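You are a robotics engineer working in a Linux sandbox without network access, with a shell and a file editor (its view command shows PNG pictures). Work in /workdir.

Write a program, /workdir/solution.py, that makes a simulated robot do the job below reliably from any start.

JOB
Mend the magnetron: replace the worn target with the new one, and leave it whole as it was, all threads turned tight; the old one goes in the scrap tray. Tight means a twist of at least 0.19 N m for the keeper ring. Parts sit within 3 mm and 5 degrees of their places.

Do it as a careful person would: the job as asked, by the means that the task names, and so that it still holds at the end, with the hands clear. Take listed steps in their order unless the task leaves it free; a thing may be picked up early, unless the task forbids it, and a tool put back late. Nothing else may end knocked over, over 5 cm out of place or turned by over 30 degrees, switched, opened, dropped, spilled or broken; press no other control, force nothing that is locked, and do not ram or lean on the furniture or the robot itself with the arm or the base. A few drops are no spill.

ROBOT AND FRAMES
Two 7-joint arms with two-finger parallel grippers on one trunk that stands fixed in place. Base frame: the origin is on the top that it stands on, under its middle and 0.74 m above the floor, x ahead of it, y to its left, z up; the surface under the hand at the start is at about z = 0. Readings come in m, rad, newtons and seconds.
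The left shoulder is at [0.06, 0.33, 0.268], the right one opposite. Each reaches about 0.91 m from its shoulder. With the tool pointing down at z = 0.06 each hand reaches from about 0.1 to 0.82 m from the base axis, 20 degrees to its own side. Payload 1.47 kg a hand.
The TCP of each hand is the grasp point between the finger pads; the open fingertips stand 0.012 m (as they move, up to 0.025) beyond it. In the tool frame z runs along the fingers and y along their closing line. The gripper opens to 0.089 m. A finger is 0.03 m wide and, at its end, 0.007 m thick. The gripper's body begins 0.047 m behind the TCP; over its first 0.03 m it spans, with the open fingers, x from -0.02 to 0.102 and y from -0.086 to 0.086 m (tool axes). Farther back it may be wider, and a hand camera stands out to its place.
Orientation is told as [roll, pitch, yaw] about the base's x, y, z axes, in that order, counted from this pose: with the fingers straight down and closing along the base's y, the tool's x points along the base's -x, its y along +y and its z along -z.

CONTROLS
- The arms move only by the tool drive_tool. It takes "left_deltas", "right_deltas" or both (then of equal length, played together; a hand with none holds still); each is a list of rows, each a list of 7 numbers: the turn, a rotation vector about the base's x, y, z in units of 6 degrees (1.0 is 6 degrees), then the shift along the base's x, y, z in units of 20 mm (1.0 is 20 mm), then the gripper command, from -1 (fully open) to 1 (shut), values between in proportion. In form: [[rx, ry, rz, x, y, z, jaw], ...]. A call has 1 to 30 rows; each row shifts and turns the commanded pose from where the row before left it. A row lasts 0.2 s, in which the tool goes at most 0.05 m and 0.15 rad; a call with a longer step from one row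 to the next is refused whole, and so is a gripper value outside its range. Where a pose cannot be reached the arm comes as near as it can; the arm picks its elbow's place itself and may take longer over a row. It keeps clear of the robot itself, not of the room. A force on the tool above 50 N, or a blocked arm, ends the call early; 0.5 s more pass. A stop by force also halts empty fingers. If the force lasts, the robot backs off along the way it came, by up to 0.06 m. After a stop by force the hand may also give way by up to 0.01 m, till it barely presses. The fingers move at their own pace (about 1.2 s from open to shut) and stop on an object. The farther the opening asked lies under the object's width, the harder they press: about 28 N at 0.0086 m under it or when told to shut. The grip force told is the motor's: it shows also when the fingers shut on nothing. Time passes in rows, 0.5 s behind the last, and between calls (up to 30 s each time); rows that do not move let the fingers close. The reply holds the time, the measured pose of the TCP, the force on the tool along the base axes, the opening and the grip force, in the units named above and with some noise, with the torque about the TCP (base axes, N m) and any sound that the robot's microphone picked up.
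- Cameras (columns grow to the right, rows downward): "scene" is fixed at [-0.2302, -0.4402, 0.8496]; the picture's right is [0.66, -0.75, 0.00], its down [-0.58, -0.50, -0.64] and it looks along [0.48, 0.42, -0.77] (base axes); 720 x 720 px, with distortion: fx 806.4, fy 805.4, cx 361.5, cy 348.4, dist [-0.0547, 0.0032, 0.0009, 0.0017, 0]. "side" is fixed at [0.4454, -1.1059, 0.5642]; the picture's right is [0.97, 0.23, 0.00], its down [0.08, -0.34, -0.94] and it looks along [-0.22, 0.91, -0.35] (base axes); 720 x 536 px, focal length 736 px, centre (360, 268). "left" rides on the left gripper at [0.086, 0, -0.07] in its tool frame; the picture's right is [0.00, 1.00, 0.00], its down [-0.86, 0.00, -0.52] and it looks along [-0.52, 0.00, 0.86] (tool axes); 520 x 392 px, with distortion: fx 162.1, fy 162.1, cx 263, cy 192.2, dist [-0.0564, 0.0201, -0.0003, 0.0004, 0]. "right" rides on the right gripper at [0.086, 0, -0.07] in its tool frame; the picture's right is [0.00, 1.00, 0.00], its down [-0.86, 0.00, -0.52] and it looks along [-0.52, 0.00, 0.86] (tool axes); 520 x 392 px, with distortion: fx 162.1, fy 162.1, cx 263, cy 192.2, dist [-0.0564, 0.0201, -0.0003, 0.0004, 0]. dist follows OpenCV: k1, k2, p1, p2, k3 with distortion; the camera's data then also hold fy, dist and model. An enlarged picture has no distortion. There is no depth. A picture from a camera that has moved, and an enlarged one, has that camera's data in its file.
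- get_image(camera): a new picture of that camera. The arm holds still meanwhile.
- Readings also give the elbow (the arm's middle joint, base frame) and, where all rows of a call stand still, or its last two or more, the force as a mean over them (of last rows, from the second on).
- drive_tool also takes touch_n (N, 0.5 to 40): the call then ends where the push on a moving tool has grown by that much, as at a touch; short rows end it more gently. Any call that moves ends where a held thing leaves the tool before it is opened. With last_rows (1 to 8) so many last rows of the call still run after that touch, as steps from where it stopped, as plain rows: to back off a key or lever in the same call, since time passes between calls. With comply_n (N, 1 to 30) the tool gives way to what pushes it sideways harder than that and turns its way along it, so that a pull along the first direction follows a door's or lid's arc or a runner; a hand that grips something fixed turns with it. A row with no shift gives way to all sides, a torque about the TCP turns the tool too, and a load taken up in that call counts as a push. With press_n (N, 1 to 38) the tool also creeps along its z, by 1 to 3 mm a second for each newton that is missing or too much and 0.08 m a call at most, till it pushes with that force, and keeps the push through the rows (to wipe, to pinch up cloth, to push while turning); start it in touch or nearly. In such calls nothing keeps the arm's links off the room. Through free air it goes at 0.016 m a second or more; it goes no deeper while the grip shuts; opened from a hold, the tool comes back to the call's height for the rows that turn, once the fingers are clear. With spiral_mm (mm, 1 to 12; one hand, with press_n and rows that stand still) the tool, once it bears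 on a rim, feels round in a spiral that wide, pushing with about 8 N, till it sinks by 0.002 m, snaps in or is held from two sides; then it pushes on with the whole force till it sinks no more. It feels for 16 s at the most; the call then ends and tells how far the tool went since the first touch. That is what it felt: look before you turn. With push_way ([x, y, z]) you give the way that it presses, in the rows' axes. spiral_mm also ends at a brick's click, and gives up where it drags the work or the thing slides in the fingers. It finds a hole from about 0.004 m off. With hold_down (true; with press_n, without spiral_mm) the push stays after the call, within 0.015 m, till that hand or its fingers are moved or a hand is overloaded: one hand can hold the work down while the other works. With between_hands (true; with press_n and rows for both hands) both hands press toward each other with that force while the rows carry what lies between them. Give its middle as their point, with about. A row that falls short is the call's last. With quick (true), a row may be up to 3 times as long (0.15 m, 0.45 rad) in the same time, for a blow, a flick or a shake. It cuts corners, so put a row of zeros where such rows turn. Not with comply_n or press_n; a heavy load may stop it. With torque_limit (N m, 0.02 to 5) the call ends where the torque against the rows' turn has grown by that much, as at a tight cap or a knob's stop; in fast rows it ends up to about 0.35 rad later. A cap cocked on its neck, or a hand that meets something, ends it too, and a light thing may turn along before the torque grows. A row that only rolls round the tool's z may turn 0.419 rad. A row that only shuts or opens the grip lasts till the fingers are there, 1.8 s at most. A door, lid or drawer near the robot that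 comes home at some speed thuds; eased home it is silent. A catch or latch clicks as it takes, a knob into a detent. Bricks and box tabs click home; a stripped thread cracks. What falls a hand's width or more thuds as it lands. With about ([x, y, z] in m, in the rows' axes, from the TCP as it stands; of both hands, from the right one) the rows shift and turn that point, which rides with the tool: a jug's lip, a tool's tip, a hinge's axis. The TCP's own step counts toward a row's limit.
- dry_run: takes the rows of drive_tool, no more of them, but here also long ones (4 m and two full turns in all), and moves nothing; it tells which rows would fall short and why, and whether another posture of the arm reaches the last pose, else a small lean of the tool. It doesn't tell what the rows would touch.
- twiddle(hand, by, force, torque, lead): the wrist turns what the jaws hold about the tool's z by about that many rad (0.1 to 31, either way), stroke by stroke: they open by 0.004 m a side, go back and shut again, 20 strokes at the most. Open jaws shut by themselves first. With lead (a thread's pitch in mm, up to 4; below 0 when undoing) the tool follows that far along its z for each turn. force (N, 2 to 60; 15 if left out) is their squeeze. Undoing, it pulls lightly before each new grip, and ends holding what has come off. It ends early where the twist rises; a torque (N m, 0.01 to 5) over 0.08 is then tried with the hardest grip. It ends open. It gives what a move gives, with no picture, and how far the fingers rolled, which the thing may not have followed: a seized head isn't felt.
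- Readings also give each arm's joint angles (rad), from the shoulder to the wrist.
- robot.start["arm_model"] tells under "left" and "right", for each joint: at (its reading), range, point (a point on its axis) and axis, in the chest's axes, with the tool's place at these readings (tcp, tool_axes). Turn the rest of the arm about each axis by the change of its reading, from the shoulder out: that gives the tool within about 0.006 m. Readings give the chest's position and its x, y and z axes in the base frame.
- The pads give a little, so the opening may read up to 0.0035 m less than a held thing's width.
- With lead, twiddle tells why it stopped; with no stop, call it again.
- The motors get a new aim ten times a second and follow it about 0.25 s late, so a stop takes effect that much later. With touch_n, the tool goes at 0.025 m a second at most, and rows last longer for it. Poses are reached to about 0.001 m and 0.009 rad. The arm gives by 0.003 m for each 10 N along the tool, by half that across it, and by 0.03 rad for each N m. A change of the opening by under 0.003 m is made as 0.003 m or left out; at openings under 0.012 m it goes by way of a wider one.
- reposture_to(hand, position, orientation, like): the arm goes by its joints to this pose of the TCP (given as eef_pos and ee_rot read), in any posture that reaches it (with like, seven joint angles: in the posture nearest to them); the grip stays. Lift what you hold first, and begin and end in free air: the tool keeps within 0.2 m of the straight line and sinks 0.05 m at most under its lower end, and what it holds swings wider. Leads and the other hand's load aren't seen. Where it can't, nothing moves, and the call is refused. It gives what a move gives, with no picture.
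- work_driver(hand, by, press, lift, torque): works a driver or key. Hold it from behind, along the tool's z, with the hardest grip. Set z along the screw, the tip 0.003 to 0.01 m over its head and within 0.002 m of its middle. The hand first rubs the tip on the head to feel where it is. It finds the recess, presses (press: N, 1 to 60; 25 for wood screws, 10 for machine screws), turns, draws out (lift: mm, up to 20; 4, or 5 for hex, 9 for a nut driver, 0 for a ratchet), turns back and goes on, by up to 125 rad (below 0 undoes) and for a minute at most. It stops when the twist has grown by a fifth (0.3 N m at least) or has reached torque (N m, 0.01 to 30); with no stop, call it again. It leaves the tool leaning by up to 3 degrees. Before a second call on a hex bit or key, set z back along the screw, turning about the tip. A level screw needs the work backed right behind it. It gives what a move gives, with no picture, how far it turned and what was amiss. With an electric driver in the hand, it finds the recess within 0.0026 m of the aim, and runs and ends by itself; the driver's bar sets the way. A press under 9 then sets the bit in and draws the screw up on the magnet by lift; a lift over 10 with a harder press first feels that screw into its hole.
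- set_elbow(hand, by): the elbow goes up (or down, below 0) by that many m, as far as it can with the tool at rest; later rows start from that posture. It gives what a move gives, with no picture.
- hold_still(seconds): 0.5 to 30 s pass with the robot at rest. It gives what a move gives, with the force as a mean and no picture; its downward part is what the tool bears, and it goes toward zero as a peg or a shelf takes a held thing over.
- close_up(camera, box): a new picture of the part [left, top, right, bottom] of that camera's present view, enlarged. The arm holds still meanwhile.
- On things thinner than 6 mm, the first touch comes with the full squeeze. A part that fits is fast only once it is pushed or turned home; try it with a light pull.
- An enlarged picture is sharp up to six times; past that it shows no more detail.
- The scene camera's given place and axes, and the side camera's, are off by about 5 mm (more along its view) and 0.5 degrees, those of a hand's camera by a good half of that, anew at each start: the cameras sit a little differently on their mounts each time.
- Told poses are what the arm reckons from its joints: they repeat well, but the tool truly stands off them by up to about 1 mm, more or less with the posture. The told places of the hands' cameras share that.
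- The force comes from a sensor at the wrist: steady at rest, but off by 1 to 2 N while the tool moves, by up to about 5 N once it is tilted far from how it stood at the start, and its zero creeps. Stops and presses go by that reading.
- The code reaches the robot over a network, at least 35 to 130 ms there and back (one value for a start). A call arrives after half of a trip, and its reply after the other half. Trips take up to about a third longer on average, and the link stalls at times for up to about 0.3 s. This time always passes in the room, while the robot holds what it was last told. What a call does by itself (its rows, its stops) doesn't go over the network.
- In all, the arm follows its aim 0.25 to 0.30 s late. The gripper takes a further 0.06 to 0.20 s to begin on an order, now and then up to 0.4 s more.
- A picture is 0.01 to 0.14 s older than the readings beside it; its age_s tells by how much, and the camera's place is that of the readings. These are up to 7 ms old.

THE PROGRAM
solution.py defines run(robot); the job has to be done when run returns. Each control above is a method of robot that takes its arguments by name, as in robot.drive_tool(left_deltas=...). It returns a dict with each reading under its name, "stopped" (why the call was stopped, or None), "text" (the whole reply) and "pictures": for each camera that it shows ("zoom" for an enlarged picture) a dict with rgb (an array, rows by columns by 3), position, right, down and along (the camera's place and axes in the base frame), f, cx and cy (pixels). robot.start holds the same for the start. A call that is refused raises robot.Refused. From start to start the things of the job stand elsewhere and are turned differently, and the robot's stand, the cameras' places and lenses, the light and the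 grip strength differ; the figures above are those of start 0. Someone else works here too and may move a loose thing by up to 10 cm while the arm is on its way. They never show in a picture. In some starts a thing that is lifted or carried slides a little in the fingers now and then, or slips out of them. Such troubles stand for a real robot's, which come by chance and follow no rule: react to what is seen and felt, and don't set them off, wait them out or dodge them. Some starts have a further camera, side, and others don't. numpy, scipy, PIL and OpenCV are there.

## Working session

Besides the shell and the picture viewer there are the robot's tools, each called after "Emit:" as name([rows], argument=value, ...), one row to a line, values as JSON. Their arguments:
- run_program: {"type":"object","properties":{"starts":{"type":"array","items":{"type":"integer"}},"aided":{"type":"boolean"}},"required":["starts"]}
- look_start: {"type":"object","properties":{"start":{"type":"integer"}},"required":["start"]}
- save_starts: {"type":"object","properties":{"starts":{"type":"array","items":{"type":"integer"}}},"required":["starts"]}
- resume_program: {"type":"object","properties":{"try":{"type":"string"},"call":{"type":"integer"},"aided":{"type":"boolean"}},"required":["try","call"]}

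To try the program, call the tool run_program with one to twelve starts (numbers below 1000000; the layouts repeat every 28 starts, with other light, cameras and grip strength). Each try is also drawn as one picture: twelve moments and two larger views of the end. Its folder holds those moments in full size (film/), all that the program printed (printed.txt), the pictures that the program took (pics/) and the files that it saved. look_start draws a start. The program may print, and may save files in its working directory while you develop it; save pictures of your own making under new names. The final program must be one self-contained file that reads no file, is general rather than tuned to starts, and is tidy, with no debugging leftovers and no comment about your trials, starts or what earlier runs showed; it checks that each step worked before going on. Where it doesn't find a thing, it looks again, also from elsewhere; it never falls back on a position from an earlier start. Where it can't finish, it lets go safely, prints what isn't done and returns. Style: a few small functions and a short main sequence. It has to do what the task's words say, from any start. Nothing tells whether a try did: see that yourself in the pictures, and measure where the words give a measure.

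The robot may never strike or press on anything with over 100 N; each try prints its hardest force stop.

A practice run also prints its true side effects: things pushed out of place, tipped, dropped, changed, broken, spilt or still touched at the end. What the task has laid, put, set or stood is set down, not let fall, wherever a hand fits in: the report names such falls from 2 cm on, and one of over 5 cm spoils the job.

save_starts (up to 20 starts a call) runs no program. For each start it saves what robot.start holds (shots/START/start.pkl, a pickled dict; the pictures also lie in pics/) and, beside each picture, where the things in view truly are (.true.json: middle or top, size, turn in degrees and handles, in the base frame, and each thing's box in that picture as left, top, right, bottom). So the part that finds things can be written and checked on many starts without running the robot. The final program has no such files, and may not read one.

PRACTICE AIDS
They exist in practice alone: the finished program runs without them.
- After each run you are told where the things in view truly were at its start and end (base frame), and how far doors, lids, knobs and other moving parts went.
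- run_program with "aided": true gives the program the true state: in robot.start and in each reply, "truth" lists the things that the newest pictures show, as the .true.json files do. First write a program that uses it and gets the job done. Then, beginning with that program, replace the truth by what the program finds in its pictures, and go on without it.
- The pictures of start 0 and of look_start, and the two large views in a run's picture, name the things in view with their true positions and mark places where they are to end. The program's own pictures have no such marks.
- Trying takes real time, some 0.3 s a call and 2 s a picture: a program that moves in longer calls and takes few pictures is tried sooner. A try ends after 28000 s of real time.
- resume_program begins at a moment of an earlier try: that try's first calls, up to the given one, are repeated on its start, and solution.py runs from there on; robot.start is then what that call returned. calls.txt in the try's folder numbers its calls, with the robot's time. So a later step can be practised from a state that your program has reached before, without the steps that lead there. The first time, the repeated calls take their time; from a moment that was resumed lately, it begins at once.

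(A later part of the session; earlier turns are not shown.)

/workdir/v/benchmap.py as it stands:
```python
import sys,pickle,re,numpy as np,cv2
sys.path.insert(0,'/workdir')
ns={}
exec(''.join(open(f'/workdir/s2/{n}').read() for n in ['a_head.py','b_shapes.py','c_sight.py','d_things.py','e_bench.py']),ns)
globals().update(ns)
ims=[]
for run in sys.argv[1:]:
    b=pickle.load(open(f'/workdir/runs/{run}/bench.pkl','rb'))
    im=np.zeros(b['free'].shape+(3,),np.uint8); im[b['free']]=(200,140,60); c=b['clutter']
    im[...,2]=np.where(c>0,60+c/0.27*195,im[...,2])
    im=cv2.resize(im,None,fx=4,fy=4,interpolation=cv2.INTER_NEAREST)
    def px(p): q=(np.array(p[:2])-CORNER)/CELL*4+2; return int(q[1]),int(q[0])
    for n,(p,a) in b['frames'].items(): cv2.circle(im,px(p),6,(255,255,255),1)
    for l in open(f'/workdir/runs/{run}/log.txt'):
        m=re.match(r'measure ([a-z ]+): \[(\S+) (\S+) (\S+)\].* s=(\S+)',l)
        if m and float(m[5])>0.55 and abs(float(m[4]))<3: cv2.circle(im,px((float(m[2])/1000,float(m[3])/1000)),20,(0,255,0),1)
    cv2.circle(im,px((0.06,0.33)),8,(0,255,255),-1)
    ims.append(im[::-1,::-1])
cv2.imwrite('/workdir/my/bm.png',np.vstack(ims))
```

Emit:
run_program(starts=[16,11,23,21,4,10,12,13,14,15,17,18], aided=true)

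```text
start 16: the program ran to its end; ended at 268 s after 385 calls; force stops 1, the hardest at 61 N; side effects: none; picture: runs/019_start16/film.png
truly, at the start (base frame, m): new target middle [0.207, -0.378, 0.029], turned -82.0 degrees; chimney middle [0.16, -0.17, 0.087], turned -90.0 degrees; ground shield middle [0.16, -0.17, 0.057], turned -90.0 degrees; shutter middle [0.16, -0.195, 0.116], turned -90.0 degrees; head scrap top [0.165, 0.03, 0.004], turned -90.0 degrees; leaflet middle [0.355, -0.364, 0.133], turned -90.0 degrees; target stand middle [0.207, -0.378, 0.013], turned -82.0 degrees; glove box middle [0.465, 0.25, 0.035], turned -86.0 degrees; wash bottle middle [0.467, -0.736, 0.115], turned 60.0 degrees
truly, at the end (base frame, m): new target middle [0.207, -0.378, 0.029], turned -82.0 degrees; chimney middle [0.16, -0.17, 0.087], turned -90.0 degrees; ground shield middle [0.16, -0.17, 0.057], turned -90.0 degrees; shutter middle [0.16, -0.195, 0.116], turned -90.0 degrees; head scrap top [0.165, 0.03, 0.004], turned -90.0 degrees; scrap tray middle [0.165, 0.03, 0.013], turned -90.0 degrees; glove box middle [0.465, 0.25, 0.035], turned -86.0 degrees
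Stopped: the new target on its stand was not found. Not done: take off the shutter; take off the chimney; take off the ground shield; take off the keeper ring; scrap the worn target; fit the new target; screw on the keeper ring; press on the ground shield; fit the chimney; press on the shutter

start 11: the program ran to its end; ended at 695 s after 484 calls; force stops 0; side effects: none; picture: runs/019_start11/film.png
truly, at the start (base frame, m): new target middle [0.077, -0.121, 0.029], turned -111.0 degrees; chimney middle [0.21, -0.07, 0.087], turned -90.0 degrees; ground shield middle [0.21, -0.07, 0.057], turned -90.0 degrees; shutter middle [0.21, -0.095, 0.116], turned -90.0 degrees; head scrap top [0.215, 0.13, 0.004], turned -90.0 degrees; leaflet middle [0.445, -0.259, 0.133], turned -107.0 degrees; wash bottle middle [0.517, -0.636, 0.115], turned 60.0 degrees; scrap tray middle [0.215, 0.13, 0.013], turned -90.0 degrees
truly, at the end (base frame, m): new target middle [0.21, -0.07, 0.063], turned -112.0 degrees; chimney middle [0.21, -0.07, 0.087], turned -90.0 degrees; ground shield middle [0.21, -0.07, 0.057], turned -90.0 degrees; shutter middle [0.211, -0.095, 0.116], turned -91.0 degrees; worn target middle [0.217, 0.128, 0.007], turned -90.0 degrees; head scrap top [0.215, 0.13, 0.004], turned -90.0 degrees; target stand middle [0.077, -0.12, 0.013], turned -111.0 degrees; leaflet middle [0.445, -0.259, 0.133], turned -107.0 degrees; scrap tray middle [0.215, 0.13, 0.013], turned -90.0 degrees
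The magnetron is mended.

start 23: the program ran to its end; ended at 710 s after 499 calls; force stops 0; side effects: none; picture: runs/019_start23/film.png
truly, at the start (base frame, m): new target middle [0.333, -0.213, 0.029], turned -128.0 degrees; chimney middle [0.21, -0.02, 0.087], turned -90.0 degrees; ground shield middle [0.21, -0.02, 0.057], turned -90.0 degrees; shutter middle [0.21, -0.045, 0.116], turned -90.0 degrees; head scrap top [0.215, 0.18, 0.004], turned -90.0 degrees; leaflet middle [0.529, -0.16, 0.133], turned -89.0 degrees; target stand middle [0.333, -0.213, 0.013], turned -128.0 degrees; scrap tray middle [0.215, 0.18, 0.013], turned -90.0 degrees; wash bottle middle [0.517, -0.586, 0.115], turned 60.0 degrees
truly, at the end (base frame, m): new target middle [0.21, -0.02, 0.063], turned -127.0 degrees; chimney middle [0.211, -0.02, 0.087], turned -90.0 degrees; ground shield middle [0.21, -0.02, 0.057], turned -90.0 degrees; shutter middle [0.211, -0.045, 0.116], turned -91.0 degrees; worn target middle [0.217, 0.182, 0.007], turned -90.0 degrees; head scrap top [0.215, 0.18, 0.004], turned -90.0 degrees; target stand middle [0.333, -0.213, 0.013], turned -128.0 degrees; scrap tray middle [0.215, 0.18, 0.013], turned -90.0 degrees; leaflet middle [0.529, -0.16, 0.133], turned -89.0 degrees
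The magnetron is mended.

start 21: the program ran to its end; ended at 704 s after 492 calls; force stops 0; side effects: none; picture: runs/019_start21/film.png
truly, at the start (base frame, m): new target middle [0.173, -0.243, 0.029], turned -114.0 degrees; chimney middle [0.21, -0.02, 0.087], turned -90.0 degrees; ground shield middle [0.21, -0.02, 0.057], turned -90.0 degrees; shutter middle [0.21, -0.045, 0.116], turned -90.0 degrees; head scrap top [0.215, 0.18, 0.004], turned -90.0 degrees; leaflet middle [0.541, -0.138, 0.133], turned -89.0 degrees; target stand middle [0.173, -0.243, 0.013], turned -114.0 degrees
truly, at the end (base frame, m): new target middle [0.21, -0.02, 0.063], turned -114.0 degrees; chimney middle [0.21, -0.021, 0.087], turned -90.0 degrees; ground shield middle [0.21, -0.02, 0.057], turned -90.0 degrees; shutter middle [0.21, -0.045, 0.116], turned -89.0 degrees; worn target middle [0.215, 0.18, 0.007], turned -90.0 degrees; head scrap top [0.215, 0.18, 0.004], turned -90.0 degrees; target stand middle [0.173, -0.243, 0.013], turned -114.0 degrees; scrap tray middle [0.215, 0.18, 0.013], turned -90.0 degrees; leaflet middle [0.541, -0.138, 0.133], turned -89.0 degrees
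The magnetron is mended.

start 4: the program ran to its end; ended at 908 s after 682 calls; force stops 0; side effects: none; picture: runs/019_start4/film.png
truly, at the start (base frame, m): new target middle [0.309, -0.196, 0.029], turned -99.0 degrees; chimney middle [0.21, -0.12, 0.087], turned -90.0 degrees; ground shield middle [0.21, -0.12, 0.057], turned -90.0 degrees; shutter middle [0.21, -0.145, 0.116], turned -90.0 degrees; wash bottle middle [0.517, -0.686, 0.115], turned 60.0 degrees; leaflet middle [0.505, -0.276, 0.133], turned -88.0 degrees; glove box middle [0.515, 0.3, 0.035], turned -86.0 degrees; scrap tray middle [0.215, 0.08, 0.013], turned -90.0 degrees; target stand middle [0.309, -0.196, 0.013], turned -99.0 degrees
truly, at the end (base frame, m): new target middle [0.21, -0.12, 0.063], turned -100.0 degrees; chimney middle [0.21, -0.121, 0.087], turned -90.0 degrees; ground shield middle [0.21, -0.12, 0.057], turned -90.0 degrees; shutter middle [0.21, -0.145, 0.116], turned -90.0 degrees; worn target middle [0.216, 0.078, 0.007], turned -90.0 degrees; head scrap top [0.215, 0.08, 0.004], turned -90.0 degrees; target stand middle [0.309, -0.196, 0.013], turned -99.0 degrees; leaflet middle [0.505, -0.276, 0.133], turned -88.0 degrees; scrap tray middle [0.215, 0.08, 0.013], turned -90.0 degrees
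new target: it does not sit in its place
shutter: the arm was held up
shutter: the arm was held up
shutter: the arm was held up
shutter: the arm was held up
shutter: the arm was held up
shutter: the arm was held up
shutter: it slipped out of the fingers
shutter: the arm was held up
Stopped: the shutter went wrong too often. Not done: press on the shutter

start 10: the program ran to its end; ended at 730 s after 505 calls; force stops 0; side effects: none; picture: runs/019_start10/film.png
truly, at the start (base frame, m): new target middle [0.249, -0.22, 0.029], turned -103.0 degrees; chimney middle [0.21, -0.02, 0.087], turned -90.0 degrees; ground shield middle [0.21, -0.02, 0.057], turned -90.0 degrees; shutter middle [0.21, -0.045, 0.116], turned -90.0 degrees; head scrap top [0.215, 0.18, 0.004], turned -90.0 degrees; leaflet middle [0.53, -0.113, 0.133], turned -91.0 degrees; target stand middle [0.249, -0.22, 0.013], turned -103.0 degrees; scrap tray middle [0.215, 0.18, 0.013], turned -90.0 degrees
truly, at the end (base frame, m): new target middle [0.21, -0.02, 0.063], turned -102.0 degrees; chimney middle [0.21, -0.02, 0.087], turned -89.0 degrees; ground shield middle [0.21, -0.02, 0.057], turned -90.0 degrees; shutter middle [0.21, -0.045, 0.116], turned -90.0 degrees; worn target middle [0.217, 0.182, 0.007], turned -90.0 degrees; head scrap top [0.215, 0.18, 0.004], turned -90.0 degrees; target stand middle [0.249, -0.22, 0.013], turned -103.0 degrees; scrap tray middle [0.215, 0.18, 0.013], turned -90.0 degrees; leaflet middle [0.53, -0.113, 0.133], turned -91.0 degrees
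The magnetron is mended.

start 12: the program ran to its end; ended at 860 s after 585 calls; force stops 0; side effects: none; picture: runs/019_start12/film.png
truly, at the start (base frame, m): new target middle [0.213, -0.023, 0.029], turned -119.0 degrees; chimney middle [0.26, 0.13, 0.087], turned -90.0 degrees; ground shield middle [0.26, 0.13, 0.057], turned -90.0 degrees; shutter middle [0.26, 0.105, 0.116], turned -90.0 degrees; head scrap top [0.265, 0.33, 0.004], turned -90.0 degrees; leaflet middle [0.533, -0.003, 0.133], turned -95.0 degrees; glove box middle [0.565, 0.55, 0.035], turned -86.0 degrees; scrap tray middle [0.265, 0.33, 0.013], turned -90.0 degrees; target stand middle [0.213, -0.023, 0.013], turned -119.0 degrees
truly, at the end (base frame, m): new target middle [0.26, 0.13, 0.063], turned -117.0 degrees; chimney middle [0.26, 0.129, 0.087], turned -90.0 degrees; ground shield middle [0.26, 0.13, 0.057], turned -90.0 degrees; shutter middle [0.26, 0.105, 0.116], turned -90.0 degrees; worn target middle [0.267, 0.329, 0.007], turned -88.0 degrees; head scrap top [0.265, 0.33, 0.004], turned -90.0 degrees; target stand middle [0.216, -0.022, 0.013], turned -121.0 degrees; leaflet middle [0.533, -0.003, 0.133], turned -95.0 degrees; scrap tray middle [0.265, 0.33, 0.013], turned -90.0 degrees
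keeper ring: it slipped out of the fingers
keeper ring: it has to be set upright first
keeper ring: it has to be set upright first
The magnetron is mended.

start 13: the program ran to its end; ended at 735 s after 525 calls; force stops 0; side effects: none; picture: runs/019_start13/film.png
truly, at the start (base frame, m): new target middle [0.127, 0.042, 0.029], turned -73.0 degrees; chimney middle [0.26, 0.13, 0.087], turned -90.0 degrees; ground shield middle [0.26, 0.13, 0.057], turned -90.0 degrees; shutter middle [0.26, 0.105, 0.116], turned -90.0 degrees; head scrap top [0.265, 0.33, 0.004], turned -90.0 degrees; leaflet middle [0.501, 0.073, 0.133], turned -72.0 degrees; glove box middle [0.565, 0.55, 0.035], turned -86.0 degrees; scrap tray middle [0.265, 0.33, 0.013], turned -90.0 degrees
truly, at the end (base frame, m): new target middle [0.26, 0.13, 0.063], turned -72.0 degrees; chimney middle [0.26, 0.13, 0.087], turned -89.0 degrees; ground shield middle [0.26, 0.13, 0.057], turned -89.0 degrees; shutter middle [0.26, 0.105, 0.116], turned -90.0 degrees; worn target middle [0.266, 0.329, 0.007], turned -90.0 degrees; head scrap top [0.265, 0.33, 0.004], turned -90.0 degrees; target stand middle [0.127, 0.042, 0.013], turned -73.0 degrees; leaflet middle [0.501, 0.073, 0.133], turned -72.0 degrees; scrap tray middle [0.265, 0.33, 0.013], turned -90.0 degrees
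new target: it does not sit in its place
The magnetron is mended.

start 14: the program ran to its end; ended at 737 s after 502 calls; force stops 0; side effects: none; picture: runs/019_start14/film.png
truly, at the start (base frame, m): new target middle [0.182, -0.079, 0.029], turned -112.0 degrees; chimney middle [0.26, 0.13, 0.087], turned -90.0 degrees; ground shield middle [0.26, 0.13, 0.057], turned -90.0 degrees; shutter middle [0.26, 0.105, 0.116], turned -90.0 degrees; head scrap top [0.265, 0.33, 0.004], turned -90.0 degrees; leaflet middle [0.497, -0.04, 0.133], turned -95.0 degrees; glove box middle [0.565, 0.55, 0.035], turned -86.0 degrees; scrap tray middle [0.265, 0.33, 0.013], turned -90.0 degrees; target stand middle [0.182, -0.079, 0.013], turned -112.0 degrees
truly, at the end (base frame, m): new target middle [0.26, 0.13, 0.063], turned -113.0 degrees; chimney middle [0.26, 0.13, 0.087], turned -90.0 degrees; ground shield middle [0.26, 0.13, 0.057], turned -92.0 degrees; shutter middle [0.26, 0.105, 0.116], turned -90.0 degrees; worn target middle [0.266, 0.33, 0.007], turned -90.0 degrees; head scrap top [0.266, 0.33, 0.004], turned -90.0 degrees; target stand middle [0.182, -0.079, 0.013], turned -112.0 degrees; leaflet middle [0.497, -0.04, 0.133], turned -95.0 degrees; scrap tray middle [0.266, 0.33, 0.013], turned -90.0 degrees
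The magnetron is mended.

start 15: the program ran to its end; ended at 807 s after 540 calls; force stops 0; side effects: none; picture: runs/019_start15/film.png
truly, at the start (base frame, m): new target middle [0.334, 0.09, 0.029], turned -89.0 degrees; chimney middle [0.26, 0.23, 0.087], turned -90.0 degrees; ground shield middle [0.26, 0.23, 0.057], turned -90.0 degrees; shutter middle [0.26, 0.205, 0.116], turned -90.0 degrees; head scrap top [0.265, 0.43, 0.004], turned -90.0 degrees; leaflet middle [0.505, 0.058, 0.133], turned -87.0 degrees; scrap tray middle [0.265, 0.43, 0.013], turned -90.0 degrees; target stand middle [0.334, 0.09, 0.013], turned -89.0 degrees; glove box middle [0.565, 0.65, 0.035], turned -86.0 degrees
truly, at the end (base frame, m): new target middle [0.26, 0.23, 0.063], turned -92.0 degrees; chimney middle [0.261, 0.23, 0.087], turned -90.0 degrees; ground shield middle [0.26, 0.23, 0.057], turned -90.0 degrees; shutter middle [0.26, 0.205, 0.116], turned -90.0 degrees; worn target middle [0.267, 0.432, 0.007], turned -90.0 degrees; head scrap top [0.265, 0.43, 0.004], turned -90.0 degrees; target stand middle [0.334, 0.09, 0.013], turned -89.0 degrees; leaflet middle [0.505, 0.058, 0.133], turned -87.0 degrees; scrap tray middle [0.265, 0.43, 0.013], turned -90.0 degrees
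shutter: it slipped out of the fingers
The magnetron is mended.

start 17: the program ran to its end; ended at 714 s after 517 calls; force stops 0; side effects: none; picture: runs/019_start17/film.png
truly, at the start (base frame, m): new target middle [0.167, -0.014, 0.029], turned -99.0 degrees; chimney middle [0.26, 0.13, 0.087], turned -90.0 degrees; ground shield middle [0.26, 0.13, 0.057], turned -90.0 degrees; shutter middle [0.26, 0.105, 0.116], turned -90.0 degrees; head scrap top [0.265, 0.33, 0.004], turned -90.0 degrees; leaflet middle [0.511, -0.037, 0.133], turned -88.0 degrees; glove box middle [0.565, 0.55, 0.035], turned -86.0 degrees; scrap tray middle [0.265, 0.33, 0.013], turned -90.0 degrees; target stand middle [0.167, -0.014, 0.013], turned -99.0 degrees
truly, at the end (base frame, m): new target middle [0.26, 0.13, 0.063], turned -98.0 degrees; chimney middle [0.259, 0.13, 0.087], turned -90.0 degrees; ground shield middle [0.26, 0.13, 0.057], turned -91.0 degrees; shutter middle [0.26, 0.105, 0.116], turned -90.0 degrees; worn target middle [0.265, 0.329, 0.007], turned -89.0 degrees; head scrap top [0.265, 0.33, 0.004], turned -90.0 degrees; target stand middle [0.167, -0.014, 0.013], turned -99.0 degrees; leaflet middle [0.511, -0.037, 0.133], turned -88.0 degrees; scrap tray middle [0.265, 0.33, 0.013], turned -90.0 degrees
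The magnetron is mended.

start 18: the program ran to its end; ended at 892 s after 606 calls; force stops 0; side effects: none; picture: runs/019_start18/film.png
truly, at the start (base frame, m): new target middle [0.312, -0.235, 0.029], turned -73.0 degrees; chimney middle [0.21, -0.12, 0.087], turned -90.0 degrees; ground shield middle [0.21, -0.12, 0.057], turned -90.0 degrees; shutter middle [0.21, -0.145, 0.116], turned -90.0 degrees; head scrap top [0.215, 0.08, 0.004], turned -90.0 degrees; wash bottle middle [0.517, -0.686, 0.115], turned 60.0 degrees; leaflet middle [0.519, -0.087, 0.133], turned -86.0 degrees; target stand middle [0.312, -0.235, 0.013], turned -73.0 degrees; scrap tray middle [0.215, 0.08, 0.013], turned -90.0 degrees
truly, at the end (base frame, m): new target middle [0.21, -0.12, 0.063], turned -77.0 degrees; chimney middle [0.211, -0.12, 0.087], turned -90.0 degrees; keeper ring middle [0.21, -0.12, 0.062], turned -132.0 degrees; ground shield middle [0.21, -0.12, 0.057], turned -89.0 degrees; shutter middle [0.21, -0.145, 0.116], turned -90.0 degrees; worn target middle [0.217, 0.081, 0.007], turned -91.0 degrees; head scrap top [0.215, 0.08, 0.004], turned -90.0 degrees; target stand middle [0.312, -0.235, 0.013], turned -73.0 degrees; scrap tray middle [0.215, 0.08, 0.013], turned -90.0 degrees; leaflet middle [0.52, -0.088, 0.133], turned -86.0 degrees
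keeper ring: it slipped out of the fingers
keeper ring: it has to be set upright first
The magnetron is mended.
```

```bash
cd /workdir; awk '/== press_on shutter/{f=1} f' runs/019_start4/log.txt | grep -v "^== " | cut -c1-330 | head -40
```

```text
   #453 628.5 drive 15 p=[0.0709, -0.1197, 0.0742] r=[-0.002, 0.003, -0.523] F=[0.0, -0.1, 0.4] T=[0.01, 0.0, 0.0] w=0.0328 g=0.1  
   #454 629.4 set_e  p=[0.071, -0.1196, 0.0741] r=[-0.002, 0.003, -0.522] F=[0.5, -0.1, 0.4] T=[0.01, 0.07, 0.0] w=0.0328 g=0.0 hand=left by=0.3 left hand out of reach, approached as far as the arm can: row 1
chose cost 0.00 strain 0.04 of 86 at [ 0.0705 -0.1193  0.0421] yaw -0.52 lean [-0.  0. -0.] [3.142 0.    0.   ]
   #455 pic 65
measure shutter: [70.4 -119.3 -0.4] tilt 0.1 turn -119.9 s=0.73 d=(-0.1 -0.0 -0.2) | true [0.05, -0.154, 0.015] z[0.0, 0.03] yaw 60.0 tilt 0
   #456 630.3 drive 1 p=[0.071, -0.1196, 0.0741] r=[-0.002, 0.003, -0.522] F=[0.1, 0.0, 0.4] T=[-0.01, 0.02, 0.01] w=0.0328 g=0.0  
   #457 631.3 drive 2 p=[0.071, -0.1196, 0.0741] r=[-0.002, 0.003, -0.522] F=[0.2, -0.1, 0.2] T=[0.01, 0.04, 0.0] w=0.0328 g=0.1  
   #458 632.3 drive 2 p=[0.0695, -0.1191, 0.0739] r=[-0.002, 0.003, -0.522] F=[0.1, -0.4, 0.4] T=[0.07, 0.02, 0.0] w=0.0328 g=0.1  
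   #459 633.2 drive 2 p=[0.0709, -0.1195, 0.0738] r=[-0.002, 0.003, -0.522] F=[-0.1, -0.3, 0.2] T=[0.05, -0.01, -0.01] w=0.0328 g=0.0  
   #460 634.2 drive 2 p=[0.0693, -0.1192, 0.0738] r=[-0.002, 0.003, -0.522] F=[0.1, -0.5, 0.2] T=[0.07, 0.02, -0.01] w=0.0328 g=0.1  
   #461 636.4 drive 8 p=[0.0697, -0.1194, 0.0417] r=[-0.002, 0.003, -0.522] F=[0.1, -0.2, 0.1] T=[0.03, 0.02, 0.0] w=0.0328 g=0.1 touch_n=4 
   #462 638.0 drive 2 p=[0.0698, -0.1196, 0.0418] r=[-0.002, 0.003, -0.522] F=[0.0, -0.7, 0.4] T=[0.07, -0.02, -0.01] w=0.0218 g=27.8  
   #463 640.4 drive 9 p=[0.0699, -0.1194, 0.0749] r=[-0.002, 0.003, -0.522] F=[0.1, -0.4, -0.9] T=[0.07, 0.01, -0.01] w=0.0218 g=27.7  
   #464 pic 66
measure shutter: [70.2 -120.1 32.9] tilt 0.1 turn -119.8 s=0.61 d=(-0.3 -1.0 0.2) | true [0.05, -0.155, 0.048] z[0.033, 0.063] yaw 60.0 tilt 0
   #466 647.0 drive 29 p=[0.2105, -0.1866, 0.1671] r=[-0.002, 0.009, 3.142] F=[0.3, -0.4, -0.4] T=[0.04, 0.05, 0.0] w=0.0218 g=27.7  
chose cost 0.00 strain 0.03 of 1 at [ 0.2107 -0.1864  0.143 ] yaw 3.14 lean [ 0.  0. -0.]
   #467 pic 67
measure shutter: [210.3 -186.7 125.3] tilt 0.2 turn 90.0 s=0.65 d=(0.2 -0.6 0.2) | true [0.21, -0.146, 0.14] z[0.125, 0.155] yaw -90.0 tilt 0
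   #468 647.9 drive 1 p=[0.2105, -0.1865, 0.1667] r=[-0.003, 0.009, 3.14] F=[0.2, -0.4, -0.7] T=[0.04, 0.03, 0.0] w=0.0218 g=27.9  
   #469 648.9 drive 2 p=[0.2101, -0.1856, 0.1663] r=[-0.003, 0.009, 3.14] F=[0.2, -0.2, -0.7] T=[0.0, 0.03, 0.0] w=0.0218 g=28.6  
   #470 649.9 drive 2 p=[0.2101, -0.1856, 0.1663] r=[-0.003, 0.009, 3.14] F=[0.3, -0.2, -0.8] T=[0.01, 0.05, 0.0] w=0.0218 g=27.6  
   #471 650.9 drive 2 p=[0.2101, -0.1856, 0.1663] r=[-0.003, 0.009, 3.14] F=[0.3, -0.2, -0.6] T=[0.01, 0.05, 0.0] w=0.0218 g=27.7  
   #472 651.8 drive 2 p=[0.2116, -0.1863, 0.166] r=[-0.003, 0.009, 3.14] F=[0.4, -0.5, -0.8] T=[0.04, 0.06, 0.01] w=0.0218 g=27.7  
   #473 654.3 drive 14 p=[0.211, -0.1861, 0.1538] r=[-0.003, 0.009, 3.14] F=[0.4, -0.4, -0.5] T=[0.02, 0.08, 0.0] w=0.0218 g=27.6 touch_n=4 stopped in row 9 (left hand): the force on the tool changed by as much as was asked; the commanded pose now lies on the row's line, as far along as the tool got
   #474 662.7 drive 2 p=[0.2101, -0.1855, 0.144] r=[0.012, 0.017, -3.126] F=[0.2, -0.5, 1.3] T=[-0.01, 0.07, 0.01] w=0.0218 g=28.3 press_n=8 spiral_mm=3 push_way=[0, 0, -1] the left tool went since the first touch: [-0.0007, 0.001, 0.0002] | stopped in row 2 (left hand): it sank and bears again, or is held from two sides; the co
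   #475 664.1 drive 2 p=[0.2101, -0.1854, 0.144] r=[0.012, 0.017, -3.126] F=[0.3, -0.2, 0.2] T=[0.02, 0.05, 0.0] w=0.0328 g=0.2  
   #476 665.7 drive 5 p=[0.2104, -0.1852, 0.1768] r=[0.015, 0.021, -3.126] F=[0.4, -0.5, -0.1] T=[0.06, 0.07, 0.0] w=0.0328 g=0.0  
   #478 668.6 drive 7 p=[0.2103, -0.1442, 0.1853] r=[0.004, 0.0, 2.578] F=[0.0, -0.4, 0.3] T=[0.06, 0.0, 0.0] w=0.0889 g=0.0  
chose cost 0.00 strain 0.01 of 143 at [ 0.21   -0.1443  0.1853] yaw 2.58 lean [0. 0. 0.]
   #479 pic 68
   #481 671.8 drive 12 p=[0.2103, -0.1443, 0.1851] r=[0.002, 0.002, 1.174] F=[-0.2, -0.3, 0.1] T=[0.04, -0.03, 0.0] w=0.0889 g=0.1  
chose cost 0.00 strain 0.01 of 143 at [ 0.21   -0.1443  0.1853] yaw 1.18 lean [0. 0. 0.]
   #482 pic 69
measure shutter: [209.9 -186.8 101.9] tilt 1.9 turn 90.1 s=0.60 d=(-0.2 -0.9 -4.1) | true [0.21, -0.145, 0.116] z[0.099, 0.133] yaw -90.0 tilt 2
   #483 673.5 drive 5 p=[0.2103, -0.1753, 0.1756] r=[0.002, 0.0, 1.176] F=[0.1, -0.2, 0.4] T=[0.02, 0.03, -0.01] w=0.0889 g=0.1  left hand out of reach, approached as far as the arm can: row 4 (row 4: the arm would meet the other arm; short by 0.011 m and 0.0 rad)
!! press_on Mishap the arm was held up
   dry left hand would fall short: row 2, 3, 4, 5, 6, 7, 8, 9, 10, 11 (row 2: the arm would meet the other arm; short by 0.001 m and 0.227 rad; another posture of the 
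   dry left hand would fall short: row 2, 3, 4, 5, 6, 7, 8, 9, 10 (row 2: the arm would meet the other arm; short by 0.001 m and 0.07 rad; another posture of the arm r
   dry left hand would fall short: row 2, 3, 4, 5, 6, 7, 8, 9, 10, 11 (row 2: the arm would meet the other arm; short by 0.001 m and 0.227 rad; another posture of the 
```

```bash
cd /workdir && awk '/find new target/{f=1} f' runs/019_start16/log.txt | cut -c1-250 | head -24; grep -B3 "passed its limit" runs/019_start16/log.txt | cut -c1-250; python v/benchmap.py 019_start16 019_start4
```

```text
== survey > find new target on its stand
cands 7019 [210.0 -380.0 0.0] tilt 0.0 turn 0.0 0.64; [305.0 -225.0 0.0] tilt 0.0 turn 0.0 0.35; [230.0 -350.0 0.0] tilt 0.0 turn 0.0 0.34;
== survey > find new target on its stand > examine [210.0 -380.0 0.0] tilt 0.0 turn 0.0
   dry left hand would fall short: row 8, 9, 10, 11, 12 (row 8: the arm would meet the other arm; short by 0.039 m and 0.0 rad; no clear posture reaches the last pose 
   dry left hand would fall short: row 7, 8, 9, 10, 11 (row 7: the arm would meet the other arm; short by 0.024 m and 0.0 rad; no clear posture reaches the last pose f
   dry left hand would fall short: row 8, 9, 10, 11, 12 (row 8: the arm would meet the other arm; short by 0.045 m and 0.035 rad; no clear posture reaches the last pos
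   dry left hand would fall short: row 8, 9, 10, 11, 12 (row 8: the arm would meet the other arm; short by 0.045 m and 0.035 rad; no clear posture reaches the last pos
   dry left hand would fall short: row 8, 9, 10, 11, 12 (row 8: the arm would meet the other arm; short by 0.042 m and 0.0 rad; no clear posture reaches the last pose 
   dry left hand would fall short: row 8, 9, 10, 11 (row 8: the arm would meet the other arm; short by 0.03 m and 0.017 rad; another posture of the arm reaches the las
   dry left hand would fall short: row 7, 8, 9, 10, 11 (row 7: the arm would meet the other arm; short by 0.004 m and 0.0 rad; no clear posture reaches the last pose f
   dry left hand would fall short: row 10, 11, 12 (row 10: the arm would meet the other arm; short by 0.052 m and 0.017 rad; no clear posture reaches the last pose fro
   dry left hand would fall short: row 10, 11 (row 10: the arm would meet the other arm; short by 0.006 m and 0.0 rad; no clear posture reaches the last pose from here
   dry left hand would fall short: row 7, 8, 9, 10, 11 (row 7: the arm would meet the other arm; short by 0.031 m and 0.017 rad; no clear posture reaches the last pose
   dry left hand would fall short: row 8, 9, 10, 11, 12 (row 8: the arm would meet the other arm; short by 0.041 m and 0.0 rad; no clear posture reaches the last pose 
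   dry left hand would fall short: row 9, 10, 11, 12 (row 9: the arm would meet the other arm; short by 0.016 m and 0.017 rad; no clear posture reaches the last pose f
   dry left hand would fall short: row 10, 11, 12 (row 10: the arm is stretched; short by 0.054 m and 0.0 rad; no clear posture reaches the last pose from here)
   dry left hand would fall short: row 8, 9, 10, 11 (row 8: the arm would meet the other arm; short by 0.038 m and 0.035 rad; no clear posture reaches the last pose fr
   dry left hand would fall short: row 10, 11, 12 (row 10: the arm is stretched; short by 0.057 m and 0.035 rad; no clear posture reaches the last pose from here)
   dry left hand would fall short: row 7, 8, 9, 10, 11 (row 7: the arm would meet the other arm; short by 0.03 m and 0.035 rad; no clear posture reaches the last pose 
   dry left hand would fall short: row 9, 10, 11 (row 9: the arm would meet the other arm; short by 0.01 m and 0.017 rad; no clear posture reaches the last pose from h
   dry left hand would fall short: row 8, 9, 10, 11, 12 (row 8: the arm would meet the other arm; short by 0.037 m and 0.052 rad; no clear posture reaches the last pos
   dry left hand would fall short: row 9, 10, 11, 12 (row 9: the arm would meet the other arm; short by 0.014 m and 0.017 rad; no clear posture reaches the last pose f
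   dry left hand would fall short: row 7, 8, 9, 10 (row 7: the arm is stretched; short by 0.054 m and 0.017 rad; no clear posture reaches the last pose from here)
   dry left hand would fall short: row 7, 8, 9, 10 (row 7: the arm would meet the other arm; short by 0.036 m and 0.0 rad; no clear posture reaches the last pose from 
   #250 156.1 drive 5 p=[0.5579, 0.2962, 0.3055] r=[-0.024, 0.004, 2.182] F=[-10.1, -5.8, 1.1] T=[0.39, -0.73, 0.01] w=0.0881 g=0.1  head pan, tilt: [-0.237, 1.204]
chose cost 1.39 strain 0.02 of 143 at [0.56   0.3    0.1262] yaw 2.19 lean [0. 0. 0.]
   #251 pic 24
   #253 158.0 drive 15 p=[0.5446, 0.2749, 0.2989] r=[-0.079, 0.066, 2.452] F=[-0.2, 0.5, -2.0] T=[-0.1, 0.01, 0.0] w=0.0888 g=0.1  head pan, tilt: [-0.237, 1.204] | stopped in row 6 (left hand): the force on the tool passed its limit at 61 N (the reaTraceback (most recent call last):
  File "/workdir/v/benchmap.py", line 8, in <module>
    b=pickle.load(open(f'/workdir/runs/{run}/bench.pkl','rb'))
                  ~~~~^^^^^^^^^^^^^^^^^^^^^^^^^^^^^^^^^^^^^^^
FileNotFoundError: [Errno 2] No such file or directory: '/workdir/runs/019_start16/bench.pkl'
```

```bash
cd /workdir && ls && wc -l s2/*.py && cat build2.sh && cat s2/a_head.py s2/b_shapes.py
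```

```text
__pycache__
build.sh
build2.sh
dv.py
ed.py
exp.py
ik.py
last.sh
lay.py
lib.py
mont.py
my
pics
rmap.py
runs
s2
shots
show.py
solution.py
src
start0
summ.py
t_mask.py
tile.py
v
  101 s2/a_head.py
  108 s2/b_shapes.py
  140 s2/c_sight.py
   63 s2/d_things.py
  125 s2/e_bench.py
  225 s2/f_hand.py
  160 s2/g_find.py
  167 s2/h_handle.py
  191 s2/i_steps.py
   77 s2/z_dev.py
 1357 total
# build2.sh [dev]
cd /workdir; cat s2/[a-i]_*.py > solution.py; [ "$1" = dev ] && cat s2/z_dev.py >> solution.py; [ -n "$2" ] && cat "$2" >> solution.py; python -m py_compile solution.py; wc -l solution.py
"""Replace the worn target of a magnetron.

One arm does the work and its hand camera finds the things by their edges.
Every grasp and every fit begins with a close look and ends with a check.
Lengths are in m and angles in rad, except that shapes are drawn in mm.
"""
from dataclasses import dataclass, field
from functools import cache, cached_property
from itertools import product

import cv2
import numpy as np
from scipy import ndimage
from scipy.optimize import least_squares
from scipy.spatial.transform import Rotation

TAU = 2 * np.pi
UP = np.array([0.0, 0.0, 1.0])


class Failure(Exception):
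    """The job cannot be finished."""


class Mishap(Exception):
    """A step went wrong in a way that a new attempt can mend."""


# --------------------------------------------------------------------- geometry

def unit(v):
    return v / np.maximum(np.linalg.norm(v, axis=-1, keepdims=True), 1e-12)


def wrap(angle):
    return (angle + np.pi) % TAU - np.pi


def heading(angle):
    return np.stack([np.cos(angle), np.sin(angle), np.zeros_like(angle)], axis=-1)


def bearing(v):
    return np.arctan2(v[..., 1], v[..., 0])


def rotation(vector):
    return Rotation.from_rotvec(vector).as_matrix()


def at_height(point, z):
    return np.array([point[0], point[1], z])


def apart(a, b):
    """Horizontal distance."""
    return np.linalg.norm(np.asarray(a)[..., :2] - np.asarray(b)[..., :2], axis=-1)


def around(count):
    return np.arange(count) * TAU / count


def steps(half, step):
    return np.arange(-half, half + step / 2, step)


def lattice(xs, ys, zs=(0.0,)):
    return np.stack(np.meshgrid(xs, ys, zs, indexing="ij"), axis=-1).reshape(-1, 3)


@dataclass
class Frame:
    """Where a rigid thing is and how it is turned."""
    position: np.ndarray
    axes: np.ndarray = field(default_factory=lambda: np.eye(3))

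    def __matmul__(self, inner):
        return Frame(self.place(inner.position), self.axes @ inner.axes)

    def place(self, points):
        return self.position + points @ self.axes.T

    def local(self, points):
        return (points - self.position) @ self.axes

    def seen_from(self, outer):
        return Frame(outer.local(self.position), outer.axes.T @ self.axes)

    def nudged(self, shift, turn=(0.0, 0.0, 0.0)):
        return Frame(self.position + shift, rotation(turn) @ self.axes)

    @property
    def tilt(self):
        return np.arccos(np.clip(self.axes[2, 2], -1, 1))

    @property
    def turn(self):
        return np.arctan2(self.axes[1, 0] - self.axes[0, 1], self.axes[0, 0] + self.axes[1, 1])


# ----------------------------------------------------------------------- shapes

class Shape:
    """A rigid body: points on its edges, the edges' directions, and a test for its inside."""

    def __init__(self, points, tangents, contains, wall=np.zeros((0, 2))):
        self.points, self.tangents, self.contains = points, tangents, contains
        self.wall = wall        # (radius, z) along a round wall whose outline shows

    def __add__(self, other):
        return Shape(np.vstack([self.points, other.points]), np.vstack([self.tangents, other.tangents]),
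                     lambda p: self.contains(p) | other.contains(p))

    def moved(self, x=0.0, y=0.0, z=0.0):
        shift = np.array([x, y, z]) / 1000
        return Shape(self.points + shift, self.tangents, lambda p: self.contains(p - shift))

    def plain(self):
        """The same body as a thing that only hides others."""
        return Shape(self.points[:0], self.tangents[:0], self.contains)

    @cached_property
    def skin(self):
        """Points all over the surface, a millimetre apart."""
        spans = [np.arange(low + 0.0005, high, 0.001) for low, high in zip(self.points.min(0), self.points.max(0))]
        points = lattice(*spans)
        solid = self.contains(points).reshape([len(span) for span in spans])
        return points[(solid & ~ndimage.binary_erosion(solid)).ravel()]

    def edges(self, frame, eye):
        """The edges that can be seen from the eye, in the body's own axes."""
        eye, (radii, heights) = frame.local(eye), self.wall.T[..., None]
        spread = np.arccos(np.minimum(radii[:, 0] / np.hypot(*eye[:2]), 1))
        sides = np.vstack([radii * heading(bearing(eye) + way * spread) + heights * UP for way in (-1, 1)])
        points, tangents = np.vstack([self.points, sides]), np.vstack([self.tangents, 0 * sides + UP])
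        depths = np.cumsum(np.geomspace(0.0006, 0.004, 60))[:, None, None]
        seen = ~self.contains(points + depths * unit(eye - points)).any(axis=0)
        return points[seen], tangents[seen]


def turned(*profile, count=48):
    """A body turned about z from a closed profile of (radius, z) corners."""
    profile = np.array(profile, dtype=float)
    low = profile[:, 1].min() - 1
    section = np.zeros((int(10 * np.ptp(profile[:, 1])) + 20, int(10 * profile[:, 0].max()) + 10), np.uint8)
    cv2.fillPoly(section, [np.int32(np.round(10 * (profile - (0, low))))], 1)
    section = cv2.erode(section, np.ones((3, 3), np.uint8)).astype(bool)

    def contains(p):
        row = np.clip(1e4 * p[..., 2] - 10 * low, 0, section.shape[0] - 1)
        column = np.minimum(1e4 * np.hypot(p[..., 0], p[..., 1]), section.shape[1] - 1)
        return section[row.astype(int), column.astype(int)]

    circles = [(r * heading(around(count)) + z * UP) / 1000 for r, z in profile if r > 0]
    wall = profile[profile[:, 0] > profile[:, 0].max() - 0.2]
    wall = np.linspace(wall[0], wall[-1], int(np.ptp(wall[:, 1]) / 1.5) + 2)[1:-1] / 1000
    return Shape(np.vstack(circles), np.tile(heading(around(count) + TAU / 4), (len(circles), 1)), contains, wall)


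def disc(radius, bottom, top, count=48):
    return turned((0, bottom), (radius, bottom), (radius, top), (0, top), count=count)


def block(xs, ys, zs, spacing=5):
    """A box with its level edges."""
    low, high = np.array([xs, ys, zs], dtype=float).T
    along_x = lattice(np.arange(low[0] + spacing / 2, high[0], spacing), ys, zs)
    along_y = lattice(xs, np.arange(low[1] + spacing / 2, high[1], spacing), zs)
    tangents = np.repeat(np.eye(3)[:2], [len(along_x), len(along_y)], axis=0)
    return Shape(np.vstack([along_x, along_y]) / 1000, tangents,
                 lambda p: np.all((1000 * p > low + 0.1) & (1000 * p < high - 0.1), axis=-1))


def tray_shape():
    """A square tray with a thin wall."""
    side = np.vstack([lattice([x], steps(42, 6), [z]) for x, z in ((59.6, 24), (58.1, 25.5), (53.5, 4), (56, 0))])
    turns = [rotation(UP * angle) for angle in around(4)]
    return Shape(np.vstack([side @ turn.T for turn in turns]) / 1000,
                 np.repeat([turn[:, 1] for turn in turns], len(side), axis=0),
                 lambda p: (np.max(abs(p[..., :2]), axis=-1) < 0.0595) & (p[..., 2] < 0.025)
                 & ((np.max(abs(p[..., :2]), axis=-1) > 0.0565) | (p[..., 2] < 0.0038)))


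BASE = block((-65.25, 65.25), (-90.5, 90.5), (0, 5.6)) + turned((0, 5), (56.4, 5), (56.5, 17), (0, 17))
BOLTS = [disc(4, 17, 22).moved(*46 * heading(angle)[:2]) for angle in around(8) + TAU / 16]
BOLTS += [disc(4, 5, 10).moved(x, y) for x, y in product((-54, 54), (-79, 79))]
FITTINGS = sum(BOLTS, block((50, 65), (-19, 19), (5, 17)) + block((-10, 10), (-76, -56), (5, 16)))
CATHODE = turned((0, 17), (29.5, 17), (29.5, 32), (26.4, 32), (26.4, 46), (22.2, 46), (22.2, 61.6),
                 (20.2, 61.6), (20.2, 60), (0, 60))
BARE_MAGNETRON = BASE + FITTINGS + CATHODE + disc(6.5, 5, 112).moved(y=-66)
WHOLE_MAGNETRON = (BASE + disc(28, 101.7, 103.2) + turned((0, 125), (10.45, 130.1), (0, 130.1)).moved(y=-66)
                   + (disc(29.5, 15, 75) + disc(26, 75, 99) + block((-6, 6), (-55, -28), (101, 104))
                      + (disc(11, 101, 130) + disc(6, 5, 101)).moved(y=-66)).plain())
SHUTTER = (disc(28, 0.5, 2.15).moved(x=66.3) + block((12, 41), (-6, 6), (0, 2.4), spacing=2)
           + turned((0, 20), (10.9, 28.6), (0, 30), count=32) + disc(11, 0, 29).plain())
CHIMNEY = turned((23.05, 1.1), (24, 0), (26, 0.5), (26, 23.4), (25.6, 24.2), (24, 24.2), (23.05, 23.1))
SHIELD = turned((26.8, 1), (27.8, 0), (29.6, 0.3), (29.6, 42.4), (28.7, 43.5), (22.75, 43.5), (22.75, 49.1),
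                (21.4, 50.5), (19.6, 50.3), (19.6, 40), (26.8, 40))
RING = turned((22.25, 1), (23.2, 0), (25.5, 0.3), (25.6, 13.9), (24.7, 15.15), (17.95, 15.15), (16.55, 13.5),
              (16.6, 12), (22.25, 12))
WORN_TARGET = turned((0, 0), (19.06, 0.5), (19.1, 5.95), (15.4, 6.5), (11, 2.7), (6.65, 6.5), (0, 6.5))
NEW_TARGET = turned((0, 0), (19.13, 0.35), (19.13, 5.7), (18.6, 6.35), (0, 6.35))
STAND = turned((0, 0), (30.07, 0), (30.07, 5.7), (28.1, 7.85), (12.1, 7.85), (12.1, 26), (0, 26))
STAND_HEIGHT = 0.026
TRAY = tray_shape()
TRAY_FLOOR = 0.004
```

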